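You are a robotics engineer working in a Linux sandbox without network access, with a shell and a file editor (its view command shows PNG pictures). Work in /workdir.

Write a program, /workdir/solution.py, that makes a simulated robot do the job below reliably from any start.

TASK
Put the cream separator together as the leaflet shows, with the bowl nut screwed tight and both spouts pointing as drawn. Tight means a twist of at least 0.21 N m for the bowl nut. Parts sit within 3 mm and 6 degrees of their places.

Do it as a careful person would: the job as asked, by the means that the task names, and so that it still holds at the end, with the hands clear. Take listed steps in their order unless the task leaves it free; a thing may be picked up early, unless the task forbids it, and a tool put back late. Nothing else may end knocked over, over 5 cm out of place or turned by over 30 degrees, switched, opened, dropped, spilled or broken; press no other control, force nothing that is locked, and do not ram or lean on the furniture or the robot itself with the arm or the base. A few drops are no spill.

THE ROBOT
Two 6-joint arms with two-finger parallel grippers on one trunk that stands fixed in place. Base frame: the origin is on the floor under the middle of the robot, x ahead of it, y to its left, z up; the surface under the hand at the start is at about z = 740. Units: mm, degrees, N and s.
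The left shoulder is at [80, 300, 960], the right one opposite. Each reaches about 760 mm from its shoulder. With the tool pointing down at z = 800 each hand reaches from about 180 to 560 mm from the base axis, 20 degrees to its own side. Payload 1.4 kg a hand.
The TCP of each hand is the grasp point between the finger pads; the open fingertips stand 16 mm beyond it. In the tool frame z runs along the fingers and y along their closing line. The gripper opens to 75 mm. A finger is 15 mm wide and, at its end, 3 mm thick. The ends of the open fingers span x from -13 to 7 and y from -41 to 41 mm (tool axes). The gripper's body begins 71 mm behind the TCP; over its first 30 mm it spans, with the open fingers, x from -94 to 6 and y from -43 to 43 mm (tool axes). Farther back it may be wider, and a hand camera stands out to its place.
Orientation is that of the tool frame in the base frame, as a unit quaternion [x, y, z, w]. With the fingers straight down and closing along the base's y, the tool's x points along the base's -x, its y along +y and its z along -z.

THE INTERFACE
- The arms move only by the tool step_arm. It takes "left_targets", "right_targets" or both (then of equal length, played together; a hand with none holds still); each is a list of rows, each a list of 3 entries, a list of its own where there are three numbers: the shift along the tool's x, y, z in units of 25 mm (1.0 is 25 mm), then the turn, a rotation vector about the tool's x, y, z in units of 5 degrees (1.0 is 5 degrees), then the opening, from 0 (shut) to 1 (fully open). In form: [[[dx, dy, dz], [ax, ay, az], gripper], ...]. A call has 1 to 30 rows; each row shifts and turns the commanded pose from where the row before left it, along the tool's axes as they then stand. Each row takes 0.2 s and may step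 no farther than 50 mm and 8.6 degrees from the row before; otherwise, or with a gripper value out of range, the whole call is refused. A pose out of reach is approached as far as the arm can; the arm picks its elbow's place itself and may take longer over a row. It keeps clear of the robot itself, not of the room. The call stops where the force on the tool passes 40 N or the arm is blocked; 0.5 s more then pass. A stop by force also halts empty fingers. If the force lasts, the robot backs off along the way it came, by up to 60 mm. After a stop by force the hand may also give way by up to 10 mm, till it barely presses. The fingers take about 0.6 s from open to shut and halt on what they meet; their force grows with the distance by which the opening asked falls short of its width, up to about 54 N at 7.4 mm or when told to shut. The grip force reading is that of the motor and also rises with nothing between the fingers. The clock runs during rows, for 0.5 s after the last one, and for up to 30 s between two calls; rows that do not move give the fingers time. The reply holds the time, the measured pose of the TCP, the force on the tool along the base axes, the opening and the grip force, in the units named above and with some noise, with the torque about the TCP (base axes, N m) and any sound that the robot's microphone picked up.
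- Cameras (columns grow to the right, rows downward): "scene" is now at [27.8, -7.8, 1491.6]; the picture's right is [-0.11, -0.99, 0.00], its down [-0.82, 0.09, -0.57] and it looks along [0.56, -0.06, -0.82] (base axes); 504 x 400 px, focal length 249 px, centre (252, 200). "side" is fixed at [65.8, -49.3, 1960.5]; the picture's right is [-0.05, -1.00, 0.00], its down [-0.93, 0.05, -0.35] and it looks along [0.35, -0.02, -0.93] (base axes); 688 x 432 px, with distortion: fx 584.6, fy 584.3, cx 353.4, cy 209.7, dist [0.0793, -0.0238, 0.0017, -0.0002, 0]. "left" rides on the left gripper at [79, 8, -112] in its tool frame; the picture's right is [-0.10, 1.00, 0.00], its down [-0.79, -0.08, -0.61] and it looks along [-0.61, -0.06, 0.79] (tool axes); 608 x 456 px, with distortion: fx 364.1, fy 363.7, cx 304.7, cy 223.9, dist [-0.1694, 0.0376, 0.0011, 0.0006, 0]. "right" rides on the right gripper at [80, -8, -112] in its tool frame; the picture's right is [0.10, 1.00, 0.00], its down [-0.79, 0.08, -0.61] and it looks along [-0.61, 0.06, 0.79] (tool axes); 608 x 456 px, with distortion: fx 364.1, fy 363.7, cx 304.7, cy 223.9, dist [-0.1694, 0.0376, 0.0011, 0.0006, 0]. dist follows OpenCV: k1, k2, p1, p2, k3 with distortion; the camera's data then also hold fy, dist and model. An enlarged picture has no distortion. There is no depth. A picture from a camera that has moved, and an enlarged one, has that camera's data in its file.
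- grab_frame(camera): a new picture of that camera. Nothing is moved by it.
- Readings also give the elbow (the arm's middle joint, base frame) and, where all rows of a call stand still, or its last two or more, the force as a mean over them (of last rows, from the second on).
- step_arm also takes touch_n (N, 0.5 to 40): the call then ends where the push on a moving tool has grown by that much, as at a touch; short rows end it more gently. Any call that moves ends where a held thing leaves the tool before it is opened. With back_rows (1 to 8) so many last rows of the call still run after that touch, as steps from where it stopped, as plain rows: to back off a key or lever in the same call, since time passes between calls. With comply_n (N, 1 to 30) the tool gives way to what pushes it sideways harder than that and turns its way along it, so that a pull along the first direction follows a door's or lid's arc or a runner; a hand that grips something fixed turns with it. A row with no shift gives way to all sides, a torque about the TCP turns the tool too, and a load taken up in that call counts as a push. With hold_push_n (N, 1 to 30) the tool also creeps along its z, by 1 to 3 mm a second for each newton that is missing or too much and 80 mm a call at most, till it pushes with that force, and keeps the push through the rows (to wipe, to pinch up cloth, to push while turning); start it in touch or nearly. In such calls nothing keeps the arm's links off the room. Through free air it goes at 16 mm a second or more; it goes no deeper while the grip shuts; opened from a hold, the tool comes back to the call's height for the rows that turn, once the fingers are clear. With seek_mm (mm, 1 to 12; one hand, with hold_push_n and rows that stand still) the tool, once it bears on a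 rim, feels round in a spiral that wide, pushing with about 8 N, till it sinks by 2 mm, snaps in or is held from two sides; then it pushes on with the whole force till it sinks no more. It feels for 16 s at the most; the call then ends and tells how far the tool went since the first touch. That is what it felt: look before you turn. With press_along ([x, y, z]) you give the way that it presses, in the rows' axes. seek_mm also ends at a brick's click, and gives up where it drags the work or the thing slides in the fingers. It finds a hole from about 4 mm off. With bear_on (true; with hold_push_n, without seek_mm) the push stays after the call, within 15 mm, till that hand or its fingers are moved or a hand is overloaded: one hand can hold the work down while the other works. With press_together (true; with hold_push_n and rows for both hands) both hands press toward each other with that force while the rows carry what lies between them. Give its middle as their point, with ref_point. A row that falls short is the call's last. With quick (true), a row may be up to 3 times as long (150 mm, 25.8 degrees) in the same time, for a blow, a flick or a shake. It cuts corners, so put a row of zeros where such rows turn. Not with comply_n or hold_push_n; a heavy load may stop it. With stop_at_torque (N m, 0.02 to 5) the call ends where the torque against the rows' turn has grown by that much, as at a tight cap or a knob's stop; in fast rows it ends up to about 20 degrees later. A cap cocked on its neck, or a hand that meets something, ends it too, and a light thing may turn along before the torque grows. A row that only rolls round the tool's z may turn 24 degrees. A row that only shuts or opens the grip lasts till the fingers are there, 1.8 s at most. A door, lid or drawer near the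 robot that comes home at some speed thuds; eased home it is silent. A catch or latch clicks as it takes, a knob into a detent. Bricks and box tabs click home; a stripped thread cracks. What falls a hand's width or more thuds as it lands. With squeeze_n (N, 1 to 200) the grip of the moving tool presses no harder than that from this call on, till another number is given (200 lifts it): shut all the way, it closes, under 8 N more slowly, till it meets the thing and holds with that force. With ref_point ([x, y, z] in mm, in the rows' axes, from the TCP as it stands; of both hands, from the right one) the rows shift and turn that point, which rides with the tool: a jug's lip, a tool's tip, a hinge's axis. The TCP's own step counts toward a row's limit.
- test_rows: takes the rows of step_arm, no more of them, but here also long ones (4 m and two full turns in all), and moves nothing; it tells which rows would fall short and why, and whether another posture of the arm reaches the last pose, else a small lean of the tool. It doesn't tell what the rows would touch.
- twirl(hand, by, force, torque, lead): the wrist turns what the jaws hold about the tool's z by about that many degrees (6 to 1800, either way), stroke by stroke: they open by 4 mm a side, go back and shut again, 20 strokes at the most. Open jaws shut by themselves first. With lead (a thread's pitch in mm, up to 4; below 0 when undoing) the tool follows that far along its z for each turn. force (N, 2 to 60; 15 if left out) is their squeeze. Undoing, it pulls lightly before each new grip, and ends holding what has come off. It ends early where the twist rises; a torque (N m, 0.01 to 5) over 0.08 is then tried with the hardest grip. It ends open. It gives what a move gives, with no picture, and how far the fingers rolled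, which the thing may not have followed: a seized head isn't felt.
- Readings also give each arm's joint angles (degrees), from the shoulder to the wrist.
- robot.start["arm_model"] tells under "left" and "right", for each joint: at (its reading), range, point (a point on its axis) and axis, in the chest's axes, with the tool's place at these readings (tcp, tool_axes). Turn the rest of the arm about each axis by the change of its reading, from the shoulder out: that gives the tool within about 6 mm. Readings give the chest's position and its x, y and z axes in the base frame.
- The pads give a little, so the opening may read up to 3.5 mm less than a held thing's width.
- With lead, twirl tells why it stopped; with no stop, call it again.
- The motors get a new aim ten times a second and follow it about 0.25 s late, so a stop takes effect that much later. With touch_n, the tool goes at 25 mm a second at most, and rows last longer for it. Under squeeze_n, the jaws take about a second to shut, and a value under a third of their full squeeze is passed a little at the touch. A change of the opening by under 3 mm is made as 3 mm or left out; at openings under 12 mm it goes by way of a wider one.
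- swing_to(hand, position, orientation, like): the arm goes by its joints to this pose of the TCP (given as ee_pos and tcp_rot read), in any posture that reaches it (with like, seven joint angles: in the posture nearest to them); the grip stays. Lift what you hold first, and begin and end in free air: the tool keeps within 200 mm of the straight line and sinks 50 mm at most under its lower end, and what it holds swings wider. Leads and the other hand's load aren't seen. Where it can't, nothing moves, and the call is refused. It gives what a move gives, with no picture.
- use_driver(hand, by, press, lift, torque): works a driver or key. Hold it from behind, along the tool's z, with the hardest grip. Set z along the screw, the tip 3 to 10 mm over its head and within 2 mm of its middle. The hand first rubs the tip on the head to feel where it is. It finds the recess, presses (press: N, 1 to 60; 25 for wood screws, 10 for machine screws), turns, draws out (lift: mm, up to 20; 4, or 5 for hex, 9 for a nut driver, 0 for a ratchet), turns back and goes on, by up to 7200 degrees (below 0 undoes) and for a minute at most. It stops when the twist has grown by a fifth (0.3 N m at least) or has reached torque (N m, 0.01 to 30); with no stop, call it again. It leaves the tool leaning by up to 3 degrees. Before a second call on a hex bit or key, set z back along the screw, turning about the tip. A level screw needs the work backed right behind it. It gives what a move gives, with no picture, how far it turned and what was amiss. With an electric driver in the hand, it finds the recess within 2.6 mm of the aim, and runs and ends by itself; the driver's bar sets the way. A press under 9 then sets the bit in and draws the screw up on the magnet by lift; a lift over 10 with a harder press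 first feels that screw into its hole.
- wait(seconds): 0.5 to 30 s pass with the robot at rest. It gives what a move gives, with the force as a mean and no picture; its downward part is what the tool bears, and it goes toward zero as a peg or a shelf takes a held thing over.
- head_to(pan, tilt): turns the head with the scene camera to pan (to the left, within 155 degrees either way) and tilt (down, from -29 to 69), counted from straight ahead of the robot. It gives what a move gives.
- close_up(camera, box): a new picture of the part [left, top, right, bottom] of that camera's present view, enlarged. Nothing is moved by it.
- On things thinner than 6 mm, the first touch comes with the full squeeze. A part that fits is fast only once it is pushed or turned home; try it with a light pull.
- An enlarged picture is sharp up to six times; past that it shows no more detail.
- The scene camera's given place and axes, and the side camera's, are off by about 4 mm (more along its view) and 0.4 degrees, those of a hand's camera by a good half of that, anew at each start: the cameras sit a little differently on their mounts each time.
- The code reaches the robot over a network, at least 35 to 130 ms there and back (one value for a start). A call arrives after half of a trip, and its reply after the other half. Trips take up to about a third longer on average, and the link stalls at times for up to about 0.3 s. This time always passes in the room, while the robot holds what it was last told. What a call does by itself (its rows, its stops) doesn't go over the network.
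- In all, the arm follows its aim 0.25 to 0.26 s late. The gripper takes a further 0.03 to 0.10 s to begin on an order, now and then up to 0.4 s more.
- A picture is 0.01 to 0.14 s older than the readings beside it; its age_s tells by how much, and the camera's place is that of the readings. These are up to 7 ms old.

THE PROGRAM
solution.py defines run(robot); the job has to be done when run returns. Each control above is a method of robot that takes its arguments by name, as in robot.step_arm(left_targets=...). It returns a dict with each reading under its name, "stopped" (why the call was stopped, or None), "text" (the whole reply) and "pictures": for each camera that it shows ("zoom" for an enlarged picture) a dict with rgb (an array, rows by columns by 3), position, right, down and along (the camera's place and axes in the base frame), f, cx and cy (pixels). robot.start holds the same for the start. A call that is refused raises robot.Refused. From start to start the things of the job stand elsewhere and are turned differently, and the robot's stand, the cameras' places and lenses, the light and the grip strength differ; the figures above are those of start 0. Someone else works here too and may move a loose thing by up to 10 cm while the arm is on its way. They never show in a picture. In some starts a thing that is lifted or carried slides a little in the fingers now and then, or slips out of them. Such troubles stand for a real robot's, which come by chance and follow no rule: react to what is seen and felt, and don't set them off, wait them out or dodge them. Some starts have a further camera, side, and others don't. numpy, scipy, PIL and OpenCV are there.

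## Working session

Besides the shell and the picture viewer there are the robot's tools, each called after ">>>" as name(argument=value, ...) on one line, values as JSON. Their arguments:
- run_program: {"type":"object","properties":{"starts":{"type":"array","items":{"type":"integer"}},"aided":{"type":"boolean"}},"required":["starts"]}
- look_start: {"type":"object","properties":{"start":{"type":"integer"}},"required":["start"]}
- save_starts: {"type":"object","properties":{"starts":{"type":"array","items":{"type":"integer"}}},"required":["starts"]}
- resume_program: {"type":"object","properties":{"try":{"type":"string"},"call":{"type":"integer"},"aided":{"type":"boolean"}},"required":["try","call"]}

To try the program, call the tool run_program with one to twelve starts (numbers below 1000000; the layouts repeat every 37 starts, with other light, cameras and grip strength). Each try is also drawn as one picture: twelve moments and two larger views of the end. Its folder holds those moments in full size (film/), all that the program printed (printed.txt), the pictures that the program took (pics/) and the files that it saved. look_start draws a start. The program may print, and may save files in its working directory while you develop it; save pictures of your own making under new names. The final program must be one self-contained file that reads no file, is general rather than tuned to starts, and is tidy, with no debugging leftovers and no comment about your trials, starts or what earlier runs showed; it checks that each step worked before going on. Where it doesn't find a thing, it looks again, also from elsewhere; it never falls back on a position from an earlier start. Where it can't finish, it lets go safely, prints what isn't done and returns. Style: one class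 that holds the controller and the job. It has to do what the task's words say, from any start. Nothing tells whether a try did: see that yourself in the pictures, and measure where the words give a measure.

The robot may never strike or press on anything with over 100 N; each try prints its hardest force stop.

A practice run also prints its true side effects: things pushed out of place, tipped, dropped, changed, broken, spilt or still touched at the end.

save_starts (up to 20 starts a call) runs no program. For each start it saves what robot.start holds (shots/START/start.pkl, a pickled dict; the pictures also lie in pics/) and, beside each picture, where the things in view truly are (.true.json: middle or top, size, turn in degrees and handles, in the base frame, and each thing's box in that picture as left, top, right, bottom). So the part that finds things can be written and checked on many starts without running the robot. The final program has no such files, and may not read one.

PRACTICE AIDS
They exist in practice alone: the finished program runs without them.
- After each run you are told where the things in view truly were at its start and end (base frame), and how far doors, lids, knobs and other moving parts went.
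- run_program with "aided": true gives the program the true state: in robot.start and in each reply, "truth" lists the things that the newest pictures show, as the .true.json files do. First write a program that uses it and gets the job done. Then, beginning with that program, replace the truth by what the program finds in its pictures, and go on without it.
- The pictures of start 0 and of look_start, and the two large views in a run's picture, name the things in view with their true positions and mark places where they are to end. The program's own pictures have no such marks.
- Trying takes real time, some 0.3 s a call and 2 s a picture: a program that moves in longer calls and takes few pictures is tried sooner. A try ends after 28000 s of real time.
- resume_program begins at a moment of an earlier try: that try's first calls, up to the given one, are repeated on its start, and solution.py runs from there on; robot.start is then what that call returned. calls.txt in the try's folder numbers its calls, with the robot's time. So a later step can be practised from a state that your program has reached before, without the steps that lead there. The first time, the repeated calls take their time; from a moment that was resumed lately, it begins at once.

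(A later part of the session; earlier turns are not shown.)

```bash
cd /workdir && cat runs/004*/printed.txt | cut -c1-600; ls runs/004*/pics | head -30
```

```text
4.12.0 1.16.1 2.3.5
start t 0.0 wall 0.0 [203.1, -509.1, 1031.2] [-0.57 -0.11 -0.46] [0.6, 0.3, -0.3] [0.01, -0.04, 0.01] [-48.0, 2.4, 0.0, 90.4, 86.7, 90.3, -47.6] None ['scene', 'right', 'left', 'side']
zero t 0.8 wall 0.5 [203.3, -509.0, 1031.2] [-0.57 -0.11 -0.34] [-0.6, -0.8, -0.7] [0.02, 0.01, 0.0] [-48.0, 2.4, 0.0, 90.4, 86.7, 90.3, -47.6] None []
time_s: 0.8
left_ee_pos: [306.5, 297.8, 1032.3]
left_tcp_rot: [0.004, 1.0, -0.003, 0.003]
left_ft_force: [-0.2, 0.4, -0.4]
left_mean force: [-0.25, -0.14, 0.01]
left_ft_torque: [0.01, 0.01, 0.0]
left_opening: 74.9
left_grip_force: 0.0
left_joint angles: [0.2, 4.8, 0.0, 87.6, 87.3, 89.6, -0.3]
left_elbow: [101.9, 299.9, 1223.0]
right_ee_pos: [203.3, -509.0, 1031.2]
right_tcp_rot: [0.003, 1.0, -0.005, 0.001]
right_ft_force: [-0.6, -0.8, -0.7]
right_mean force: [0.21, -0.22, 0.33]
right_ft_torque: [0.02, 0.01, 0.0]
right_opening: 74.9
right_grip_force: 0.1
right_joint angles: [-48.0, 2.4, 0.0, 90.4, 86.7, 90.3, -47.6]
right_elbow: [81.0, -323.0, 1224.1]
right joints allow a turn about the tool's z of: [180.0, -70.0]
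chest position: [-0.0, -0.0, 960.2]
chest axes: [[1.0, 0.0, 0.0], [0.0, 1.0, 0.0], [0.0, 0.0, 1.0]]
head pan, tilt: [-6.0, 55.4]
dict_keys(['stopped', 'text', 'time_s', 'left_ee_pos', 'left_tcp_rot', 'left_ft_force', 'left_mean force', 'left_ft_torque', 'left_opening', 'left_grip_force', 'left_joint angles', 'left_elbow', 'right_ee_pos', 'right_tcp_rot', 'right_ft_force', 'right_mean force', 'right_ft_torque', 'right_opening', 'right_grip_force', 'right_joint angles', 'right_elbow', "right joints allow a turn about the tool's z of", 'chest position', 'chest axes', 'head pan, tilt', 'truth', 'pictures'])
zero t 1.5 wall 0.4 [203.3, -509.0, 1031.2] [-0.57 -0.11 -0.34] [-1.0, -0.8, -0.1] [-0.02, 0.01, 0.01] [-48.0, 2.4, 0.0, 90.4, 86.7, 90.3, -47.6] None []
zero t 2.3 wall 0.4 [203.3, -509.0, 1031.2] [-0.57 -0.11 -0.34] [0.0, 0.8, -0.3] [0.01, -0.03, 0.03] [-48.0, 2.4, 0.0, 90.4, 86.7, 90.3, -47.6] None []
fw t 4.4 wall 1.2 [401.5, -311.8, 982.0] [-0.11  0.23 -0.23] [-2.0, 0.3, -0.6] [0.0, 0.0, 0.04] [-1.7, 25.9, 0.0, 72.2, 82.0, 90.1, -1.5] None []
time_s: 4.4
left_ee_pos: [306.5, 297.8, 1032.3]
left_tcp_rot: [0.004, 1.0, -0.003, 0.003]
left_ft_force: [-0.6, 0.0, -0.1]
left_ft_torque: [0.0, -0.01, -0.02]
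left_opening: 74.9
left_grip_force: 0.1
left_joint angles: [0.3, 4.8, 0.0, 87.6, 87.3, 89.6, -0.3]
left_elbow: [101.9, 299.9, 1223.0]
right_ee_pos: [401.5, -311.8, 982.0]
right_tcp_rot: [0.002, 1.0, -0.001, -0.002]
right_ft_force: [-2.0, 0.3, -0.6]
right_ft_torque: [0.0, 0.0, 0.04]
right_opening: 74.9
right_grip_force: 0.2
right_joint angles: [-1.7, 25.9, 0.0, 72.2, 82.0, 90.1, -1.5]
right_elbow: [194.9, -303.9, 1197.1]
right joints allow a turn about the tool's z of: [120.0, -120.0]
chest position: [-0.0, -0.0, 960.2]
chest axes: [[1.0, 0.0, 0.0], [0.0, 1.0, 0.0], [0.0, 0.0, 1.0]]
head pan, tilt: [-6.0, 55.4]
zero t 5.2 wall 0.4 [401.7, -311.6, 982.0] [-0.11  0.11 -0.23] [-1.2, 0.2, -0.5] [0.04, 0.01, -0.01] [-1.7, 25.9, 0.0, 72.2, 82.0, 90.1, -1.5] None []
zero t 6.7 wall 0.9 [401.7, -311.6, 982.0] [-0.11  0.11 -0.23] [-2.0, -0.2, 0.6] [0.04, 0.03, 0.01] [-1.7, 25.9, 0.0, 72.2, 82.0, 90.1, -1.5] None []
zero t 8.3 wall 0.8 [401.7, -311.6, 982.0] [-0.11  0.11 -0.23] [-2.1, 0.7, -0.8] [0.01, 0.02, 0.02] [-1.7, 25.9, 0.0, 72.2, 82.0, 90.1, -1.5] None []
ax0 1 t 9.0 wall 0.4 [401.7, -311.6, 982.0] [-0.11  0.11 -0.23] [-1.1, -1.1, -0.4] [0.01, 0.04, 0.05] [-1.7, 25.9, 0.0, 72.2, 82.0, 90.1, -1.5] None []
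ax0 1 t 9.8 wall 0.4 [402.1, -311.3, 981.9] [-0.11 -0.11 -0.23] [-0.4, -1.3, -0.7] [0.01, 0.02, 0.02] [-1.7, 25.9, 0.0, 72.3, 81.7, 90.1, -1.5] None []
ax0 1 t 10.6 wall 0.4 [402.3, -311.4, 981.3] [-0.11 -0.11 -0.34] [0.2, -0.8, -0.1] [0.01, 0.03, 0.01] [-1.7, 25.8, 0.0, 72.5, 81.5, 90.1, -1.4] None []
ax0 1 t 11.3 wall 0.5 [401.7, -311.5, 980.1] [-0.11  0.   -0.34] [3.7, -0.7, 0.5] [0.03, 0.01, 0.03] [-1.7, 25.8, 0.0, 72.8, 81.5, 90.1, -1.4] None []
ax0 1 t 12.1 wall 0.4 [400.5, -311.3, 978.5] [-0.11  0.34 -0.23] [0.9, -0.3, 1.1] [-0.01, 0.03, 0.04] [-1.7, 25.8, 0.0, 73.3, 81.3, 90.1, -1.4] None []
ax0 1 t 12.8 wall 0.4 [399.6, -311.3, 977.4] [-0.11  0.46 -0.23] [1.3, -0.3, -0.7] [0.03, -0.02, 0.06] [-1.7, 25.7, 0.0, 73.8, 81.1, 90.1, -1.4] None []
ax0 -1 t 13.6 wall 0.4 [399.7, -310.8, 977.3] [-0.11  0.57 -0.34] [-1.6, 0.0, -1.0] [-0.01, -0.02, -0.01] [-1.6, 25.7, 0.0, 73.7, 81.2, 90.1, -1.3] None []
ax0 -1 t 14.3 wall 0.4 [399.7, -310.7, 977.2] [-0.11  0.46 -0.34] [-0.4, -1.3, -0.8] [0.04, 0.02, 0.0] [-1.6, 25.7, 0.0, 73.7, 81.1, 90.1, -1.3] None []
ax0 -1 t 15.1 wall 0.4 [399.9, -310.7, 977.3] [-0.11  0.46 -0.34] [-0.8, 0.4, -0.1] [0.03, -0.03, 0.01] [-1.6, 25.7, 0.0, 73.6, 81.2, 90.1, -1.3] None []
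ax0 -1 t 15.8 wall 0.4 [401.5, -310.8, 978.9] [-0.11  0.11 -0.34] [-1.7, -0.3, -0.2] [0.0, 0.0, 0.0] [-1.6, 25.8, 0.0, 73.1, 81.2, 90.1, -1.3] None []
ax0 -1 t 16.6 wall 0.5 [402.0, -310.8, 979.3] [-0.11  0.   -0.34] [-2.7, -1.0, -1.4] [-0.02, -0.07, 0.02] [-1.6, 25.8, 0.0, 73.0, 81.2, 90.1, -1.3] None []
ax0 -1 t 17.3 wall 0.4 [403.5, -310.7, 981.1] [-0.11 -0.46 -0.34] [-2.5, 0.1, -1.8] [0.05, 0.01, 0.0] [-1.6, 25.8, 0.0, 72.4, 81.4, 90.1, -1.3] None []
ax1 1 t 18.1 wall 0.4 [403.4, -309.9, 981.0] [-0.11 -0.46 -0.46] [-0.6, -0.7, -0.4] [0.02, -0.01, 0.04] [-1.5, 25.8, 0.0, 72.5, 81.4, 90.1, -1.1] None []
ax1 1 t 18.8 wall 0.4 [403.6, -309.2, 981.1] [-0.11 -0.46 -0.46] [-2.3, 0.3, -1.1] [0.04, -0.01, 0.04] [-1.4, 25.8, 0.0, 72.5, 81.4, 90.1, -1.0] None []
ax1 1 t 19.6 wall 0.4 [403.7, -308.5, 981.1] [-0.11 -0.46 -0.46] [-2.3, -0.2, -0.3] [0.05, 0.0, 0.01] [-1.3, 25.8, 0.0, 72.5, 81.4, 90.1, -0.9] None []
ax1 1 t 20.3 wall 0.4 [403.5, -308.1, 981.0] [-0.11 -0.46 -0.46] [-2.2, -0.2, -0.3] [0.0, -0.03, 0.04] [-1.2, 25.8, 0.0, 72.5, 81.4, 90.1, -0.8] None []
ax1 1 t 21.1 wall 0.4 [403.5, -306.2, 981.3] [-0.11 -0.46 -0.23] [-2.0, 0.2, -0.3] [0.03, 0.0, 0.01] [-0.9, 25.8, 0.0, 72.5, 81.4, 90.1, -0.6] None []
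ax1 1 t 21.8 wall 0.5 [404.7, -305.4, 981.1] [-0.11 -0.34 -0.34] [-1.9, -0.2, -0.6] [0.03, 0.02, -0.01] [-0.8, 26.1, 0.0, 72.1, 81.4, 90.1, -0.4] None []
ax1 -1 t 22.6 wall 0.4 [404.7, -305.7, 981.1] [-0.11 -0.34 -0.34] [-1.4, 0.6, -1.2] [0.01, 0.03, 0.01] [-0.8, 26.0, 0.0, 72.2, 81.4, 90.1, -0.5] None []
ax1 -1 t 23.3 wall 0.4 [404.8, -306.0, 981.3] [-0.11 -0.34 -0.46] [-0.6, -0.3, -0.4] [0.02, 0.01, 0.01] [-0.9, 26.0, 0.0, 72.2, 81.4, 90.1, -0.5] None []
ax1 -1 t 24.1 wall 0.4 [404.8, -306.2, 981.3] [-0.11 -0.34 -0.46] [-0.9, -0.3, -0.1] [0.01, -0.02, -0.01] [-1.0, 26.0, 0.0, 72.2, 81.4, 90.1, -0.5] None []
ax1 -1 t 24.8 wall 0.4 [404.9, -306.9, 981.1] [-0.11 -0.46 -0.57] [-1.8, 0.6, -0.8] [0.03, 0.03, -0.01] [-1.1, 26.1, 0.0, 72.1, 81.4, 90.1, -0.5] None []
ax1 -1 t 25.6 wall 0.4 [405.0, -307.0, 981.1] [-0.11 -0.46 -0.57] [-2.1, 0.5, -0.3] [-0.01, -0.01, 0.02] [-1.1, 26.1, 0.0, 72.1, 81.4, 90.1, -0.5] None []
ax1 -1 t 26.3 wall 0.4 [404.7, -307.8, 981.0] [-0.11 -0.46 -0.57] [-2.0, 1.0, -0.6] [0.02, 0.01, -0.01] [-1.2, 26.1, 0.0, 72.1, 81.4, 90.1, -0.6] None []
ax2 1 t 27.1 wall 0.5 [404.8, -307.8, 981.0] [-0.11 -0.46 -0.57] [-0.6, -0.3, -0.4] [0.01, 0.01, 0.01] [-1.2, 26.1, 0.0, 72.1, 81.4, 90.1, -0.6] None []
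ax2 1 t 27.8 wall 0.4 [404.7, -308.9, 981.2] [-0.11 -0.46 -0.57] [0.2, -0.1, 0.9] [0.02, 0.04, -0.02] [-1.3, 26.1, 0.0, 72.1, 81.3, 90.1, -0.7] None []
ax2 1 t 28.6 wall 0.4 [405.2, -308.8, 981.1] [-0.11 -0.57 -0.57] [0.8, 0.8, 0.7] [0.04, -0.01, 0.01] [-1.3, 26.1, 0.0, 72.1, 81.2, 90.1, -0.7] None []
ax2 1 t 29.3 wall 0.4 [405.2, -308.8, 979.4] [-0.11 -0.46 -0.57] [0.7, 0.4, -0.3] [0.04, 0.05, 0.01] [-1.3, 26.0, 0.0, 72.5, 80.9, 90.1, -0.7] None []
ax2 1 t 30.1 wall 0.4 [405.3, -308.8, 979.4] [-0.11 -0.46 -0.57] [-0.5, 0.3, 0.8] [-0.02, 0.02, -0.01] [-1.3, 26.1, 0.0, 72.5, 80.9, 90.1, -0.7] None []
ax2 1 t 30.8 wall 0.4 [404.5, -308.8, 977.4] [-0.11 -0.34 -0.57] [-0.3, -0.3, 0.7] [0.01, 0.03, -0.05] [-1.3, 26.0, 0.0, 73.0, 80.6, 90.1, -0.7] None []
ax2 -1 t 31.6 wall 0.4 [404.5, -308.8, 977.4] [-0.11 -0.34 -0.57] [-0.4, 0.1, 0.0] [-0.01, 0.0, -0.04] [-1.3, 26.1, 0.0, 73.0, 80.6, 90.1, -0.7] None []
ax2 -1 t 32.3 wall 0.5 [404.5, -308.8, 977.5] [-0.11 -0.34 -0.57] [-1.3, 1.3, 0.1] [-0.03, -0.04, -0.04] [-1.3, 26.1, 0.0, 73.0, 80.6, 90.1, -0.7] None []
ax2 -1 t 33.1 wall 0.4 [404.2, -308.8, 977.8] [-0.11 -0.34 -0.57] [-2.0, 0.3, -1.3] [0.02, -0.01, -0.03] [-1.3, 26.1, 0.0, 72.9, 80.8, 90.1, -0.7] None []
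ax2 -1 t 33.8 wall 0.4 [404.2, -308.8, 977.8] [-0.11 -0.34 -0.57] [-1.7, 0.2, -1.7] [0.04, 0.01, 0.01] [-1.3, 26.1, 0.0, 72.9, 80.8, 90.1, -0.7] None []
ax2 -1 t 34.6 wall 0.4 [404.5, -308.5, 978.8] [-0.11 -0.34 -0.57] [-1.9, 0.2, -0.7] [0.01, -0.02, 0.0] [-1.3, 26.1, 0.0, 72.6, 81.0, 90.1, -0.7] None []
ax2 -1 t 35.3 wall 0.4 [404.5, -308.7, 979.9] [-0.11 -0.46 -0.57] [-2.2, 0.1, -0.8] [0.0, 0.0, 0.0] [-1.3, 26.1, 0.0, 72.3, 81.2, 90.1, -0.8] None []
rot0 1 t 36.1 wall 0.4 [404.5, -310.9, 980.1] [-1.26 -0.34 -0.46] [-0.6, 1.3, -0.8] [0.03, 0.05, 0.04] [-1.1, 26.1, 0.0, 72.4, 81.2, 91.2, -0.7] None []
rot0 1 t 36.8 wall 0.5 [404.7, -312.0, 980.2] [-2.29 -0.34 -0.46] [-0.4, -1.1, 0.0] [-0.01, 0.0, 0.02] [-0.8, 26.0, 0.0, 72.4, 81.1, 92.3, -0.4] None []
rot0 1 t 37.6 wall 0.5 [404.8, -312.0, 980.3] [-2.86 -0.34 -0.34] [-0.4, -0.3, 0.2] [0.0, 0.02, 0.03] [-0.6, 26.0, 0.0, 72.5, 81.1, 92.9, -0.3] None []
rot0 1 t 38.3 wall 0.5 [404.8, -311.9, 980.5] [-4.13 -0.46 -0.11] [-0.9, -1.0, 0.0] [0.09, -0.02, -0.01] [0.0, 26.0, 0.0, 72.5, 81.1, 94.1, 0.0] None []
rot0 -1 t 39.1 wall 0.5 [405.2, -311.6, 980.4] [-3.67 -0.34 -0.34] [-2.0, 0.1, -0.7] [-0.02, -0.05, 0.03] [-0.2, 26.3, 0.0, 72.1, 81.4, 93.6, 0.1] None []
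rot0 -1 t 39.9 wall 0.5 [405.6, -310.8, 980.0] [-2.86 -0.34 -0.34] [-2.0, 0.5, -1.2] [0.01, -0.02, 0.0] [-0.4, 26.3, 0.0, 72.1, 81.2, 92.9, -0.1] None []
rot0 -1 t 40.7 wall 0.4 [404.7, -310.3, 980.6] [-2.06 -0.23 -0.46] [0.1, -0.1, -0.3] [-0.05, 0.01, -0.03] [-0.7, 26.2, 0.0, 72.1, 81.4, 92.1, -0.3] None []
rot0 -1 t 41.4 wall 0.4 [404.6, -310.5, 980.3] [-0.8  -0.23 -0.69] [-0.5, 0.2, -0.7] [-0.01, 0.03, -0.05] [-1.3, 26.3, 0.0, 72.0, 81.5, 90.8, -0.6] None []
rot1 1 t 42.2 wall 0.4 [404.0, -310.4, 981.5] [-0.92  0.46 -0.57] [-1.5, 0.0, -0.5] [-0.04, 0.02, -0.01] [-1.2, 26.8, 0.0, 71.0, 82.6, 90.9, -0.6] None []
rot1 1 t 42.9 wall 0.6 [404.3, -310.5, 981.0] [-0.92  1.83 -0.57] [-2.5, 1.0, -0.7] [-0.03, -0.02, 0.0] [-1.2, 28.2, 0.0, 69.3, 84.2, 90.9, -0.6] None []
rot1 1 t 43.7 wall 0.4 [404.8, -310.6, 981.4] [-0.8   2.41 -0.57] [-0.6, 0.4, -0.8] [0.0, -0.02, 0.0] [-1.3, 29.1, 0.0, 68.1, 85.2, 90.8, -0.6] None []
rot1 1 t 44.4 wall 0.4 [405.0, -310.6, 981.6] [-0.69  3.67 -0.57] [-1.6, -0.3, -0.2] [0.0, -0.03, -0.02] [-1.3, 30.5, 0.0, 66.1, 87.0, 90.7, -0.7] None []
rot1 -1 t 45.2 wall 0.4 [406.5, -310.7, 979.4] [-0.69  3.21 -0.57] [1.5, 0.5, 0.4] [-0.02, 0.01, 0.0] [-1.3, 30.4, 0.0, 66.7, 86.1, 90.8, -0.7] None []
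rot1 -1 t 45.9 wall 0.4 [405.5, -310.2, 976.0] [-0.57  2.98 -0.46] [1.6, 0.5, -1.2] [0.01, 0.03, -0.01] [-1.3, 29.7, 0.0, 68.5, 84.8, 90.7, -0.7] None []
rot1 -1 t 46.7 wall 0.4 [405.5, -309.9, 977.1] [-0.57  1.49 -0.46] [0.2, 0.9, -0.1] [0.0, -0.05, 0.02] [-1.3, 28.2, 0.0, 70.1, 83.1, 90.6, -0.8] None []
rot1 -1 t 47.4 wall 0.4 [405.5, -310.1, 977.0] [-0.57  0.46 -0.57] [3.1, 0.5, 1.0] [-0.02, 0.05, 0.0] [-1.3, 27.1, 0.0, 71.6, 81.7, 90.6, -0.8] None []
rot2 1 t 48.2 wall 0.5 [405.5, -310.3, 976.9] [-0.57  0.46 -1.26] [1.6, 1.0, -0.2] [0.01, 0.0, 0.02] [-1.4, 27.2, 0.0, 71.6, 81.8, 90.6, -0.2] None []
rot2 1 t 48.9 wall 0.4 [405.5, -310.0, 976.9] [-0.57  0.46 -1.95] [-0.8, 0.4, -0.6] [0.01, 0.0, -0.02] [-1.5, 27.2, 0.0, 71.5, 81.8, 90.6, 0.5] None []
rot2 1 t 49.7 wall 0.4 [405.6, -309.7, 976.9] [-0.57  0.57 -2.75] [1.2, 0.0, -0.1] [0.04, -0.02, 0.07] [-1.5, 27.2, 0.0, 71.6, 81.8, 90.6, 1.3] None []
rot2 1 t 50.4 wall 0.4 [405.7, -309.4, 977.0] [-0.57  0.46 -3.78] [1.5, 1.5, -0.6] [-0.04, -0.01, 0.0] [-1.6, 27.2, 0.0, 71.5, 81.8, 90.6, 2.2] None []
rot2 -1 t 51.2 wall 0.4 [405.7, -309.5, 977.0] [-0.57  0.57 -3.55] [-0.2, 1.3, -0.6] [0.0, 0.01, -0.03] [-1.6, 27.2, 0.0, 71.5, 81.8, 90.6, 2.0] None []
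rot2 -1 t 51.9 wall 0.4 [405.5, -310.2, 977.1] [-0.57  0.46 -2.75] [0.7, -1.0, -0.1] [0.0, 0.02, -0.01] [-1.6, 27.2, 0.0, 71.5, 81.8, 90.6, 1.1] None []
rot2 -1 t 52.8 wall 0.5 [405.5, -310.6, 977.1] [-0.57  0.46 -1.83] [0.4, 0.4, 0.9] [0.02, -0.03, -0.04] [-1.5, 27.2, 0.0, 71.5, 81.8, 90.6, 0.3] None []
rot2 -1 t 53.5 wall 0.6 [405.6, -311.1, 977.4] [-0.57  0.46 -0.8 ] [0.5, 0.0, -0.6] [0.0, -0.02, -0.06] [-1.5, 27.2, 0.0, 71.5, 81.8, 90.6, -0.7] None []
0.5167808532714844 taken dict_keys(['stopped', 'text', 'taken', 'truth', 'pictures'])
0.40532541275024414 taken dict_keys(['stopped', 'text', 'taken', 'truth', 'pictures'])
0.252666711807251 taken dict_keys(['stopped', 'text', 'taken', 'truth', 'pictures'])
0.3666510581970215 2.93 times; it has an f, cx and cy of its own {'position': array([ 327.1, -316.8, 1090.2]), 'right': array([-0.09,  1.  , -0.01]), 'down': array([0.79, 0.07, 0.6 ]), 'along': array([ 0.6 ,  0.05, -0.8 ]), 'f': 1065.4, 'cx': 318.8, 'cy': 376.7, 'age_s': 0.036, 'rgb': (454, 608, 3)}
0.35970282554626465 0.82 times; it has an f, cx and cy of its own {'position': array([ 327.1, -316.8, 1090.2]), 'right': array([-0.09,  1.  , -0.01]), 'down': array([0.79, 0.07, 0.6 ]), 'along': array([ 0.6 ,  0.05, -0.8 ]), 'f': 298.4, 'cx': 305.7, 'cy': 223.9, 'age_s': 0.03, 'rgb': (454, 608, 3)}
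wait t 55.4 wall 0.8 [405.6, -311.1, 977.4] [-0.57  0.46 -0.8 ] [0.1, 0.4, 0.4] [-0.02, -0.01, -0.04] [-1.5, 27.2, 0.0, 71.5, 81.8, 90.6, -0.7] None []
head t 56.6 wall 0.7 [405.6, -311.1, 977.4] [-0.57  0.46 -0.8 ] [1.1, 0.3, 0.5] [0.0, -0.01, -0.02] [-1.5, 27.2, 0.0, 71.5, 81.8, 90.6, -0.7] None []
0.10323429107666016 {'stopped': None, 'text': 'right hand would fall short: row 2, 3, 4, 5, 6, 7, 8, 9, 10, 11, 12 (row 2: joint 4 at its end (1 is at the shoulder); short by 24.0 mm and 0.0 degrees; no clear posture reaches the last pose from here)', 'right hand would fall short': 'row 2, 3, 4, 5, 6, 7, 8, 9, 10, 11, 12 (row 2: joint 4 at its end (1 is at the shoulder); short by 24.0 mm and 0.0 degrees; no clear posture reaches the last pose from here)', 'truth': [{'name': 'bowl bottom', 'centre': [608.0, -280.0, 780.0], 'size': [70.0, 70.0, 80.0], 'yaw': 97.0, 'tilt': 0, 'foot_top_z': [740.0
000_left.json
000_left.png
000_right.json
000_right.png
000_scene.json
000_scene.png
000_side.json
000_side.png
078_right.json
078_right.png
079_left.json
079_left.png
080_scene.json
080_scene.png
081_zoom.json
081_zoom.png
082_zoom.json
082_zoom.png
```

```bash
cd /workdir && cat > t.py <<'E'
import pickle,numpy as np
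from scipy.spatial.transform import Rotation as Ro
np.set_printoptions(precision=3,suppress=True,linewidth=200)
for side in ('left','right'):
    out=[]
    for i in range(37):
        s=pickle.load(open(f'shots/{i}/start.pkl','rb'))
        m=s['arm_model'][side]
        q=np.array([0,0,0,90,90,90,0.]); T=np.eye(4); P=[];A=[]
        for j in (0,1,3,4,5,6):
            p=np.array(m['point'][j]);a=np.array(m['axis'][j]);a/=np.linalg.norm(a)
            P.append(T[:3,:3]@p+T[:3,3]);A.append(T[:3,:3]@a)
            R=Ro.from_rotvec(a*np.radians(q[j]-m['at'][j])).as_matrix()
            E=np.eye(4);E[:3,:3]=R;E[:3,3]=p-R@p;T=T@E
        P.append(T[:3,:3]@m['tcp']+T[:3,3])
        out.append(np.vstack([P,A,(T[:3,:3]@np.array(m['tool_axes']).T).T,np.array(m['tcp'])+[0,0,960]-s[side+'_ee_pos']]))
    print(np.hstack([np.mean(out,0),np.std(out,0)]))
E
python3 t.py
```

```text
[[ 60.    300.    -40.9     0.      0.      0.   ]
 [ 79.998 299.975  -0.      0.027   0.023   0.   ]
 [ 80.003 299.975 264.009   0.033   0.028   0.026]
 [324.998 299.97  324.      0.033   0.032   0.029]
 [364.495 300.001 250.003   0.033   0.031   0.038]
 [324.997 300.    214.701   0.032   0.029   0.027]
 [281.005 300.003  83.7     0.036   0.037   0.036]
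 [  0.      0.     -1.      0.      0.      0.   ]
 [ -0.      1.      0.      0.      0.      0.   ]
 [ -0.      1.      0.      0.      0.      0.   ]
 [ -0.      1.     -0.      0.      0.      0.   ]
 [  1.      0.     -0.      0.      0.      0.   ]
 [  0.     -0.      1.      0.      0.      0.   ]
 [ -1.     -0.      0.      0.      0.      0.   ]
 [ -0.      1.      0.      0.      0.      0.   ]
 [ -0.      0.     -1.      0.      0.      0.   ]
 [ -0.005   0.07   -0.027   0.101   0.104   0.086]]
[[  60.    -300.     -40.9      0.       0.       0.   ]
 [  80.006 -299.971   -0.       0.03     0.029    0.   ]
 [  80.002 -299.97   264.003    0.031    0.029    0.027]
 [ 325.003 -299.974  324.       0.03     0.032    0.039]
 [ 364.495 -299.998  250.009    0.027    0.037    0.035]
 [ 325.009 -300.002  214.701    0.028    0.032    0.037]
 [ 280.994 -300.004   83.7      0.033    0.034    0.036]
 [   0.       0.       1.       0.       0.       0.   ]
 [   0.       1.       0.       0.       0.       0.   ]
 [   0.       1.       0.       0.       0.       0.   ]
 [   0.       1.       0.       0.       0.       0.   ]
 [  -1.       0.      -0.       0.       0.       0.   ]
 [   0.       0.      -1.       0.       0.       0.   ]
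 [  -1.       0.      -0.       0.       0.       0.   ]
 [   0.       1.       0.       0.       0.       0.   ]
 [   0.       0.      -1.       0.       0.       0.   ]
 [   0.043    0.046    0.005    0.126    0.122    0.116]]
```

```bash
mkdir -p /workdir/dev && cd /workdir/dev && cat > kin.py <<'E'
import numpy as np, time, pickle
import cv2
from scipy.spatial.transform import Rotation as Ro
np.set_printoptions(precision=2,suppress=True,linewidth=200)
SH={'left':np.array([60.,300,960]),'right':np.array([60.,-300,960])}
SG={'left':np.array([-1,1,1,1,1,1.]),'right':np.array([1,1,1,1,-1,-1.])}
Q0=np.array([0,0,90,90,90,0.])
LINK=np.array([[0,0,0],[20,0,0],[0,0,264],[245,0,60],[0,0,-74],[0,0,0.]])
AX=np.eye(3)[[2,1,1,1,0,2]]
def pose(R=None,p=(0,0,0)):
    T=np.eye(4)
    if R is not None:T[:3,:3]=R
    T[:3,3]=p;return T
def rot(v): return cv2.Rodrigues(np.radians(np.asarray(v,float)))[0]
def rv(R): return Ro.from_matrix(R[:3,:3]).as_rotvec(degrees=True)
inv=np.linalg.inv
TOOL=pose(np.diag([-1.,1,-1]),(-44,0,-166.3))
def joints(r,h): return (np.delete(r[h+'_joint angles'],2)-Q0)*SG[h]
def chain(h,a):
    T=pose(None,SH[h]);o=[]
    for j in range(6):
        T=T@pose(rot(AX[j]*a[j]),LINK[j]);o.append(T)
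    return o+[T@TOOL]
def fk(h,a): return chain(h,a)[-1]
def ik(h,T):
    F=T@inv(TOOL);W=F[:3,3]-SH[h]
    a1=np.degrees(np.arctan2(W[1],W[0]))
    M=rot([0,0,-a1])@F[:3,:3]
    p,a5,a6=Ro.from_matrix(M).as_euler('YXZ',degrees=True)
    r=np.hypot(W[0],W[1])-20+74*np.sin(np.radians(p));z=W[2]+74*np.cos(np.radians(p))
    d=np.hypot(r,z);L=np.hypot(245,60)
    if d>264+L-0.5: return None
    a2=np.degrees(np.arctan2(r,z)-np.arccos((264**2+d*d-L*L)/(2*264*d)))
    a3=90-np.degrees(np.arccos((264**2+L*L-d*d)/(2*264*L)))+np.degrees(np.arctan2(60,245))
    return np.array([a1,a2,a3,p-a2-a3,a5,a6])
def read(r,h): return pose(Ro.from_quat(r[h+'_tcp_rot']).as_matrix(),r[h+'_ee_pos'])
def ori(az,tilt,roll=0): return rot([0,0,az])@rot([0,-tilt,0])@rot([0,0,roll])@np.diag([-1.,1,-1])
def azim(h,p): return np.degrees(np.arctan2(p[1]-SH[h][1],p[0]-SH[h][0]))
class Dev:
    def __init__(s,robot):
        s.rb=robot;s.r=robot.start;s.log=[]
        if 'left_ee_pos' not in s.r: s.r=robot.wait(seconds=0.5)
        s.cmd={h:read(s.r,h) for h in SH};s.g={h:1.0 for h in SH}
    def rows(s,h,Ts,g=None):
        if g is not None:s.g[h]=g
        o=[]
        for T in Ts:
            D=inv(s.cmd[h])@T;o.append([list(map(float,D[:3,3]/25)),list(map(float,rv(D)/5)),float(s.g[h])]);s.cmd[h]=T
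        return o
    def play(s,h,Ts,g=None,**k):
        for i in range(0,len(Ts),30):
            s.r=s.rb.step_arm(**{h+'_targets':s.rows(h,Ts[i:i+30],g)},**k)
            s.log.append(('move',h,s.cmd[h],{k:v for k,v in s.r.items() if k!='truth'}))
            if s.r['stopped']:
                print('STOP',s.r['stopped']);s.cmd[h]=read(s.r,h);break
        return s.r
    def jmove(s,h,T,g=None,**k):
        a=ik(h,s.cmd[h]);b=ik(h,T) if np.ndim(T)==2 else np.array(T,float)
        n=1
        while 1:
            Ts=[fk(h,a+(b-a)*t) for t in np.linspace(0,1,n+1)]
            if all(np.linalg.norm((inv(A)@B)[:3,3])<45 and np.linalg.norm(rv(inv(A)@B))<8 for A,B in zip(Ts,Ts[1:])):break
            n+=1
        return s.play(h,Ts[1:]+[Ts[-1]],g,**k)
    def lin(s,h,T,step=20,g=None,**k):
        A=s.cmd[h];D=inv(A)@T;n=int(max(np.linalg.norm(D[:3,3])/step,np.linalg.norm(rv(D))/6))+1
        return s.play(h,[A@pose(rot(rv(D)*t),D[:3,3]*t) for t in np.linspace(0,1,n+1)[1:]],g,**k)
    def pic(s,cam,box=None,tag=''):
        r=s.rb.grab_frame(camera=cam) if box is None else s.rb.close_up(camera=cam,box=[int(x) for x in box])
        p=r['pictures'][cam if box is None else 'zoom']
        s.log.append(('pic',cam,p,{k:v for k,v in s.r.items() if k not in('truth','pictures')},r.get('truth'),tag,box))
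        return p
    def save(s): pickle.dump(s.log,open('log.pkl','wb'))
    def park(s,h):
        sg=1 if h=='left' else -1
        s.jmove(h,[sg*75,-10,10,-25,0,0])
E
cat > e1.py <<'E'
def run(robot):
    d=Dev(robot);rng=np.random.default_rng(0)
    try:
        for h in SH:
            print(joints(d.r,h),ik(h,read(d.r,h)))
            d.park(h)
        d.pic('scene')
        for x in range(90,400,70):
            for y in (60,130,200): d.pic('scene',[x,y,x+110,y+87])
        for h in SH:
            sg=1 if h=='left' else -1
            P=[]
            while len(P)<45:
                p=np.array([rng.uniform(280,600),sg*rng.uniform(-150,450),rng.uniform(950,1030)])
                T=pose(ori(azim(h,p)+rng.uniform(-40,40),rng.uniform(0,45),rng.uniform(-40,40)),p)
                a=ik(h,T)
                if a is None or a[3]>-5 or a[2]<-60 or abs(a[5])>100: continue
                P.append(a)
            P.sort(key=lambda a:sg*-a[0]+rng.uniform(-15,15))
            for a in P:
                d.jmove(h,a);d.pic(h)
                print(h,a,joints(d.r,h)-a,d.r[h+'_ft_force'])
            d.park(h)
    finally: d.save()
E
cat kin.py e1.py > ../solution.py
```

```text
(no output)
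```

>>> run_program(starts=[0,2,3])

```text
start 0: the program ran to its end; ended at 214 s after 200 calls; force stops 0; side effects: none; picture: runs/005_start0/film.png
truly, at the start (base frame, mm): bowl bottom middle [608.0, -280.0, 780.0], turned 97.0 degrees; rubber ring middle [480.0, -379.0, 751.0], turned -68.0 degrees; distributor cone middle [558.0, -528.0, 759.0], turned 40.0 degrees; cone disc middle [301.0, -315.0, 768.0], turned -92.0 degrees; cone disc middle [298.0, -397.0, 768.0], turned -92.0 degrees; cone disc middle [295.0, -479.0, 768.0], turned -92.0 degrees; cone disc middle [292.0, -561.0, 768.0], turned -92.0 degrees; cone disc middle [383.0, -318.0, 768.0], turned -92.0 degrees; cone disc middle [380.0, -400.0, 768.0], turned -92.0 degrees; cone disc middle [374.0, -564.0, 768.0], turned -92.0 degrees; necked disc middle [377.0, -482.0, 773.0], turned -92.0 degrees; bowl hood middle [604.0, -399.0, 769.0], turned -117.0 degrees; milk spout middle [571.0, 56.0, 769.0], turned -14.0 degrees; cream spout middle [348.0, 353.0, 757.0], turned -100.0 degrees; float chamber middle [393.0, 67.0, 761.0], turned -179.0 degrees; float middle [293.0, -104.0, 753.0], turned -144.0 degrees
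truly, at the end (base frame, mm): bowl bottom middle [608.0, -280.0, 780.0], turned 97.0 degrees; rubber ring middle [480.0, -379.0, 751.0], turned -68.0 degrees; distributor cone middle [558.0, -528.0, 759.0], turned 40.0 degrees; cone disc middle [301.0, -315.0, 768.0], turned -92.0 degrees; cone disc middle [298.0, -397.0, 768.0], turned -92.0 degrees; cone disc middle [295.0, -479.0, 768.0], turned -92.0 degrees; cone disc middle [292.0, -561.0, 768.0], turned -92.0 degrees; cone disc middle [383.0, -318.0, 768.0], turned -92.0 degrees; cone disc middle [380.0, -400.0, 768.0], turned -92.0 degrees; cone disc middle [374.0, -564.0, 768.0], turned -92.0 degrees; necked disc middle [377.0, -482.0, 773.0], turned -92.0 degrees; bowl hood middle [604.0, -399.0, 769.0], turned -117.0 degrees; milk spout middle [571.0, 56.0, 769.0], turned -14.0 degrees; cream spout middle [348.0, 353.0, 757.0], turned -100.0 degrees; float chamber middle [393.0, 67.0, 761.0], turned -179.0 degrees; float middle [293.0, -104.0, 753.0], turned -144.0 degrees
47.82 -16.39  -4.47] [ 0.33  0.61 -0.32 -0.08  0.29 -0.53] [1.8, 1.2, 0.4]
right [ -3.11  25.58 -14.03 -27.96  -4.29 -14.73] [-0.09 -0.38  1.03 -0.64 -0.01  0.33] [-2.7, 0.0, -0.1]
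right [ -5.77  40.98 -33.28 -33.4  -13.09  -2.11] [ 0.17 -0.38  0.38  0.4   0.59 -0.39] [-1.3, 0.1, -0.1]
right [ -1.47  -0.52  15.31 -39.4    6.8   52.75] [-0.23  0.42 -0.11 -0.2  -0.3  -0.35] [1.2, -0.4, 0.3]
right [ 12.63   8.36  -0.32 -25.44   1.04  13.23] [-0.13 -0.86  1.22 -0.86  0.36  0.57] [-2.2, 0.3, -0.6]
right [ 13.42  14.68  -5.92 -22.54  10.8   10.57] [-0.22 -0.68  0.72 -0.26 -0.3   0.53] [-1.2, -0.7, -0.7]
right [ 28.47  16.4   -0.09 -44.94 -13.21  -7.06] [-0.07 -0.8  -0.11  0.24  0.41  0.46] [0.3, 0.6, 1.2]
right [ 20.84  48.39 -44.42 -35.38  28.44  21.14] [ 0.06 -0.49  0.22 -0.32 -0.64 -0.24] [-5.0, -2.0, -2.3]
right [ 24.85   7.84   1.73 -27.73 -11.01   9.16] [-0.25  0.46 -0.43 -0.77  0.51  0.64] [0.8, -0.2, -0.2]
right [ 11.63  22.53 -16.87 -26.9  -15.69 -15.95] [ 0.17 -0.23  0.27 -0.1   0.39  0.35] [-0.3, 1.7, 0.1]
right [ 31.54  30.28 -20.95 -36.86   1.43  11.61] [ 0.06 -0.58  0.85 -0.04 -0.33 -0.41] [1.2, 0.3, 0.2]
right [ 14.51  -6.95  16.42 -47.37  -1.46 -35.37] [-0.11  0.25  0.38 -0.33  0.56  0.67] [1.7, 0.0, 0.5]
right [ 19.97   9.9   14.24 -57.21 -31.54 -13.4 ] [-0.37 -0.7   0.86 -0.19  0.74 -0.1 ] [-1.1, 0.5, -0.5]
right [ 35.67  38.41 -43.23 -29.87  -3.1   -4.4 ] [ 0.03 -0.41  0.23 -0.23 -0.3  -0.4 ] [-2.8, -1.6, -1.0]
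right [ 37.03  20.29  -0.07 -56.77  11.14  28.83] [-0.23  0.71 -0.43  0.37 -0.04 -0.63] [2.3, 0.7, 0.2]
right [ 36.82  34.6  -20.63 -50.64   1.57 -20.53] [ 0.08 -0.7   0.63 -0.46  0.53  0.53] [-1.3, -1.3, 0.5]
right [ 44.99  21.83 -17.78 -24.88   1.65 -17.87] [-0.19  0.07  0.78 -0.82  0.05 -0.13] [-0.8, 0.2, 0.0]
right [ 39.34  23.68 -11.28 -37.85  -5.33  -8.82] [-0.14 -0.98  0.08 -0.15  0.53 -0.18] [-0.7, -0.9, 0.8]
right [ 37.66   8.85   4.52 -29.69 -10.27 -21.44] [ 0.24  0.95 -0.82 -0.31  0.47  0.54] [1.2, 1.4, 0.2]
right [ 38.53 -14.47  33.74 -44.6  -24.7  -15.74] [-0.53  0.37 -0.04 -0.2   0.9   0.24] [1.7, 0.7, 1.2]
right [ 41.84  39.26 -37.14 -17.54  10.84  25.15] [-0.34 -0.86  1.04 -0.56 -0.14 -0.15] [-4.4, -2.4, -2.0]
right [ 47.93  13.24   8.77 -66.42  -6.45  22.13] [-0.33  0.16  0.43 -0.38  0.75  0.27] [1.5, 2.4, -0.2]
right [ 43.38  28.58 -22.18 -19.33   9.23  29.44] [ 0.12 -0.78  0.88 -0.37 -0.33 -0.24] [-1.3, -1.6, -0.9]
right [ 55.93  20.94 -11.21 -12.44   1.73  55.06] [-0.23  0.26  0.31 -0.96  0.37 -0.06] [1.8, 1.2, 0.7]

start 2: the program ran to its end; ended at 227 s after 200 calls; force stops 0; side effects: none; picture: runs/005_start2/film.png
truly, at the start (base frame, mm): bowl bottom middle [542.0, -292.0, 780.0], turned -131.0 degrees; rubber ring middle [539.0, -139.0, 751.0], turned -121.0 degrees; distributor cone middle [407.0, -466.0, 759.0], turned 53.0 degrees; cone disc middle [310.0, -68.0, 768.0], turned -91.0 degrees; cone disc middle [309.0, -150.0, 768.0], turned -91.0 degrees; cone disc middle [308.0, -232.0, 768.0], turned -91.0 degrees; cone disc middle [307.0, -314.0, 768.0], turned -91.0 degrees; cone disc middle [392.0, -69.0, 768.0], turned -91.0 degrees; cone disc middle [391.0, -151.0, 768.0], turned -91.0 degrees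; cone disc middle [389.0, -315.0, 768.0], turned -91.0 degrees; necked disc middle [390.0, -233.0, 773.0], turned -91.0 degrees; bowl hood middle [728.0, 6.0, 769.0], turned -11.0 degrees; milk spout middle [748.0, 192.0, 769.0], turned -15.0 degrees; cream spout middle [345.0, 435.0, 757.0], turned -77.0 degrees; float chamber middle [442.0, 214.0, 762.0], turned 85.0 degrees; float middle [620.0, -29.0, 753.0], turned 47.0 degrees
truly, at the end (base frame, mm): bowl bottom middle [542.0, -292.0, 780.0], turned -131.0 degrees; rubber ring middle [539.0, -139.0, 751.0], turned -121.0 degrees; distributor cone middle [407.0, -466.0, 759.0], turned 53.0 degrees; cone disc middle [310.0, -68.0, 768.0], turned -91.0 degrees; cone disc middle [309.0, -150.0, 768.0], turned -91.0 degrees; cone disc middle [308.0, -232.0, 768.0], turned -91.0 degrees; cone disc middle [307.0, -314.0, 768.0], turned -91.0 degrees; cone disc middle [392.0, -69.0, 768.0], turned -91.0 degrees; cone disc middle [391.0, -151.0, 768.0], turned -91.0 degrees; cone disc middle [389.0, -315.0, 768.0], turned -91.0 degrees; necked disc middle [390.0, -233.0, 773.0], turned -91.0 degrees; bowl hood middle [728.0, 6.0, 769.0], turned -11.0 degrees; milk spout middle [748.0, 192.0, 769.0], turned -15.0 degrees; cream spout middle [345.0, 435.0, 757.0], turned -77.0 degrees; float chamber middle [442.0, 214.0, 762.0], turned 85.0 degrees; float middle [620.0, -29.0, 753.0], turned 47.0 degrees
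7.82 -16.39  -4.47] [ 0.13  0.41 -0.12  0.12  0.59 -0.33] [1.7, 1.1, 0.1]
right [ -3.11  25.58 -14.03 -27.96  -4.29 -14.73] [ 0.31 -0.68  0.53 -0.34 -0.21  0.33] [-2.2, -0.5, -0.7]
right [ -5.77  40.98 -33.28 -33.4  -13.09  -2.11] [ 0.17 -0.58  0.28  0.4   0.39 -0.19] [-2.8, 0.4, -1.1]
right [ -1.47  -0.52  15.31 -39.4    6.8   52.75] [-0.23  0.22 -0.01  0.2   0.1  -0.15] [1.2, 0.1, 1.3]
right [ 12.63   8.36  -0.32 -25.44   1.04  13.23] [-0.03 -0.56  0.42 -0.36  0.36  0.17] [-2.5, -1.1, -1.0]
right [ 13.42  14.68  -5.92 -22.54  10.8   10.57] [-0.12 -0.48  0.42 -0.46 -0.2   0.33] [-1.3, 0.0, 0.0]
right [ 28.47  16.4   -0.09 -44.94 -13.21  -7.06] [-0.17 -0.8   0.09  0.24  0.41  0.16] [0.6, 0.0, -0.3]
right [ 20.84  48.39 -44.42 -35.38  28.44  21.14] [ 0.16 -1.69  2.32 -1.32 -0.14 -0.34] [-3.3, -0.7, -1.6]
right [ 24.85   7.84   1.73 -27.73 -11.01   9.16] [-0.35  0.36  0.27 -0.77  0.31  0.64] [1.9, 1.0, 0.9]
right [ 11.63  22.53 -16.87 -26.9  -15.69 -15.95] [-0.03 -0.53  0.47 -0.3   0.49  0.45] [-2.1, -1.0, -1.4]
right [ 31.54  30.28 -20.95 -36.86   1.43  11.61] [-0.04 -0.48  0.35  0.26 -0.03 -0.51] [-1.7, -0.9, -0.2]
right [ 14.51  -6.95  16.42 -47.37  -1.46 -35.37] [ 0.29  0.85 -0.62  0.27  0.36  0.27] [1.2, -0.4, 0.7]
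right [ 19.97   9.9   14.24 -57.21 -31.54 -13.4 ] [-0.27 -0.6   0.36  0.71  0.74 -0.4 ] [-0.9, -0.7, -0.7]
right [ 35.67  38.41 -43.23 -29.87  -3.1   -4.4 ] [-0.27 -1.41  1.43 -0.93  0.   -0.3 ] [0.0, 0.0, 0.0]
right [ 37.03  20.29  -0.07 -56.77  11.14  28.83] [-0.23  0.61  0.07  0.07  0.16 -0.23] [1.4, 0.5, 0.1]
right [ 36.82  34.6  -20.63 -50.64   1.57 -20.53] [-0.02 -0.7   0.33 -0.26  0.43  0.33] [-2.8, -1.8, -0.6]
right [ 44.99  21.83 -17.78 -24.88   1.65 -17.87] [-0.39  0.37  0.68 -0.82  0.25  0.07] [-1.1, -1.3, -1.4]
right [ 39.34  23.68 -11.28 -37.85  -5.33  -8.82] [ 0.06 -0.38 -0.42  0.15  0.33  0.02] [-1.4, 0.6, 1.0]
right [ 37.66   8.85   4.52 -29.69 -10.27 -21.44] [ 0.04  0.25  0.18 -0.81  0.27  0.74] [1.6, 1.2, 0.9]
right [ 38.53 -14.47  33.74 -44.6  -24.7  -15.74] [-0.23  0.17 -0.34  0.5   0.5  -0.16] [1.3, -0.2, 0.7]
right [ 41.84  39.26 -37.14 -17.54  10.84  25.15] [-0.14 -1.36  1.84 -1.16 -0.04 -0.75] [0.4, -0.8, 0.2]
right [ 47.93  13.24   8.77 -66.42  -6.45  22.13] [-0.13  0.16  0.33 -0.08  0.35  0.17] [0.6, 0.5, 0.5]
right [ 43.38  28.58 -22.18 -19.33   9.23  29.44] [ 0.32 -0.78  0.38 -0.27 -0.13 -0.44] [-2.2, -0.2, 0.0]
right [ 55.93  20.94 -11.21 -12.44   1.73  55.06] [-0.23  0.46 -0.19 -0.36  0.57 -0.26] [1.5, 1.6, 0.4]

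start 3: the program ran to its end; ended at 231 s after 200 calls; force stops 0; side effects: none; picture: runs/005_start3/film.png
truly, at the start (base frame, mm): bowl bottom middle [646.0, -151.0, 780.0], turned -159.0 degrees; rubber ring middle [501.0, -327.0, 751.0], turned -57.0 degrees; distributor cone middle [585.0, -440.0, 759.0], turned -64.0 degrees; cone disc middle [303.0, -276.0, 768.0], turned -89.0 degrees; cone disc middle [305.0, -358.0, 768.0], turned -89.0 degrees; cone disc middle [307.0, -440.0, 768.0], turned -89.0 degrees; cone disc middle [310.0, -522.0, 768.0], turned -89.0 degrees; cone disc middle [385.0, -274.0, 768.0], turned -89.0 degrees; cone disc middle [387.0, -356.0, 768.0], turned -89.0 degrees; cone disc middle [391.0, -520.0, 768.0], turned -89.0 degrees; necked disc middle [389.0, -438.0, 773.0], turned -89.0 degrees; bowl hood middle [610.0, -287.0, 769.0], turned 143.0 degrees; milk spout middle [564.0, 72.0, 769.0], turned 161.0 degrees; cream spout middle [315.0, 352.0, 757.0], turned 70.0 degrees; float chamber middle [348.0, 65.0, 761.0], turned -95.0 degrees; float middle [344.0, -46.0, 753.0], turned -100.0 degrees
truly, at the end (base frame, mm): bowl bottom middle [646.0, -151.0, 780.0], turned -159.0 degrees; rubber ring middle [501.0, -327.0, 751.0], turned -57.0 degrees; distributor cone middle [585.0, -440.0, 759.0], turned -64.0 degrees; cone disc middle [303.0, -276.0, 768.0], turned -89.0 degrees; cone disc middle [305.0, -358.0, 768.0], turned -89.0 degrees; cone disc middle [307.0, -440.0, 768.0], turned -89.0 degrees; cone disc middle [310.0, -522.0, 768.0], turned -89.0 degrees; cone disc middle [385.0, -274.0, 768.0], turned -89.0 degrees; cone disc middle [387.0, -356.0, 768.0], turned -89.0 degrees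; cone disc middle [391.0, -520.0, 768.0], turned -89.0 degrees; necked disc middle [389.0, -438.0, 773.0], turned -89.0 degrees; bowl hood middle [610.0, -287.0, 769.0], turned 143.0 degrees; milk spout middle [564.0, 72.0, 769.0], turned 161.0 degrees; cream spout middle [315.0, 352.0, 757.0], turned 70.0 degrees; float chamber middle [348.0, 65.0, 761.0], turned -95.0 degrees; float middle [344.0, -46.0, 753.0], turned -100.0 degrees
 -47.82 -16.39  -4.47] [ 0.13  0.71 -0.72  0.42  0.39 -0.23] [0.6, 0.1, 0.8]
right [ -3.11  25.58 -14.03 -27.96  -4.29 -14.73] [-0.29 -0.88  1.03 -0.54 -0.11  0.23] [-1.9, 0.4, -1.3]
right [ -5.77  40.98 -33.28 -33.4  -13.09  -2.11] [ 0.17 -0.98  0.88 -0.1   0.39 -0.29] [-3.4, -0.5, -1.2]
right [ -1.47  -0.52  15.31 -39.4    6.8   52.75] [-0.33  0.42 -0.31  0.2  -0.1  -0.05] [1.8, -0.5, 0.3]
right [ 12.63   8.36  -0.32 -25.44   1.04  13.23] [-0.23 -0.76  0.82 -0.56  0.56  0.17] [-0.6, -0.8, -0.7]
right [ 13.42  14.68  -5.92 -22.54  10.8   10.57] [-0.12 -0.68  0.62 -0.56 -0.1   0.33] [-2.2, -0.6, -1.1]
right [ 28.47  16.4   -0.09 -44.94 -13.21  -7.06] [-0.27 -0.8  -0.11  0.34  0.61  0.26] [-1.9, -1.2, 0.0]
right [ 20.84  48.39 -44.42 -35.38  28.44  21.14] [ 0.26 -0.89  1.12 -0.82 -0.34 -0.24] [-5.0, 0.0, -0.9]
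right [ 24.85   7.84   1.73 -27.73 -11.01   9.16] [-0.15  0.26 -0.13 -0.17  0.31  0.34] [0.6, 1.6, 1.5]
right [ 11.63  22.53 -16.87 -26.9  -15.69 -15.95] [ 0.07 -0.53  0.27 -0.    0.49  0.15] [1.0, 0.8, -0.2]
right [ 31.54  30.28 -20.95 -36.86   1.43  11.61] [-0.14 -0.58  0.35 -0.04 -0.03 -0.31] [0.0, -0.1, 0.0]
right [ 14.51  -6.95  16.42 -47.37  -1.46 -35.37] [-0.01  0.35 -0.22  0.27  0.36  0.17] [0.4, 1.5, 0.6]
right [ 19.97   9.9   14.24 -57.21 -31.54 -13.4 ] [-0.17 -0.4   0.26  0.71  0.44 -0.6 ] [-1.2, -1.3, -0.7]
right [ 35.67  38.41 -43.23 -29.87  -3.1   -4.4 ] [-0.17 -1.01  0.93 -0.83 -0.3  -0.2 ] [-3.0, -2.8, -2.0]
right [ 37.03  20.29  -0.07 -56.77  11.14  28.83] [-0.23  0.61 -0.23  0.17 -0.14 -0.33] [2.0, 0.3, 0.2]
right [ 36.82  34.6  -20.63 -50.64   1.57 -20.53] [-0.12 -0.9   0.63 -0.46  0.43  0.23] [-0.8, -0.5, 0.3]
right [ 44.99  21.83 -17.78 -24.88   1.65 -17.87] [-0.19 -0.03  0.68 -1.22  0.35 -0.03] [1.3, 1.2, 0.3]
right [ 39.34  23.68 -11.28 -37.85  -5.33  -8.82] [ 0.16 -0.68 -0.02  0.15  0.23 -0.28] [0.7, -0.1, 0.7]
right [ 37.66   8.85   4.52 -29.69 -10.27 -21.44] [-0.06  0.75 -0.72 -0.21  0.57  0.54] [1.1, 1.2, -0.3]
right [ 38.53 -14.47  33.74 -44.6  -24.7  -15.74] [-0.43  0.27 -0.54  0.3   0.9  -0.06] [0.5, 0.3, 1.5]
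right [ 41.84  39.26 -37.14 -17.54  10.84  25.15] [-0.24 -0.66  0.04  0.04 -0.34 -0.05] [2.0, 1.3, 0.7]
right [ 47.93  13.24   8.77 -66.42  -6.45  22.13] [-0.33  0.46 -0.27  0.42  0.65  0.17] [0.4, 2.1, 0.7]
right [ 43.38  28.58 -22.18 -19.33   9.23  29.44] [ 0.12 -0.98  0.98 -0.47 -0.23  0.06] [-2.0, -1.4, -0.8]
right [ 55.93  20.94 -11.21 -12.44   1.73  55.06] [-0.23  0.46  0.01 -0.46  0.37 -0.06] [1.1, 1.3, 0.4]
```

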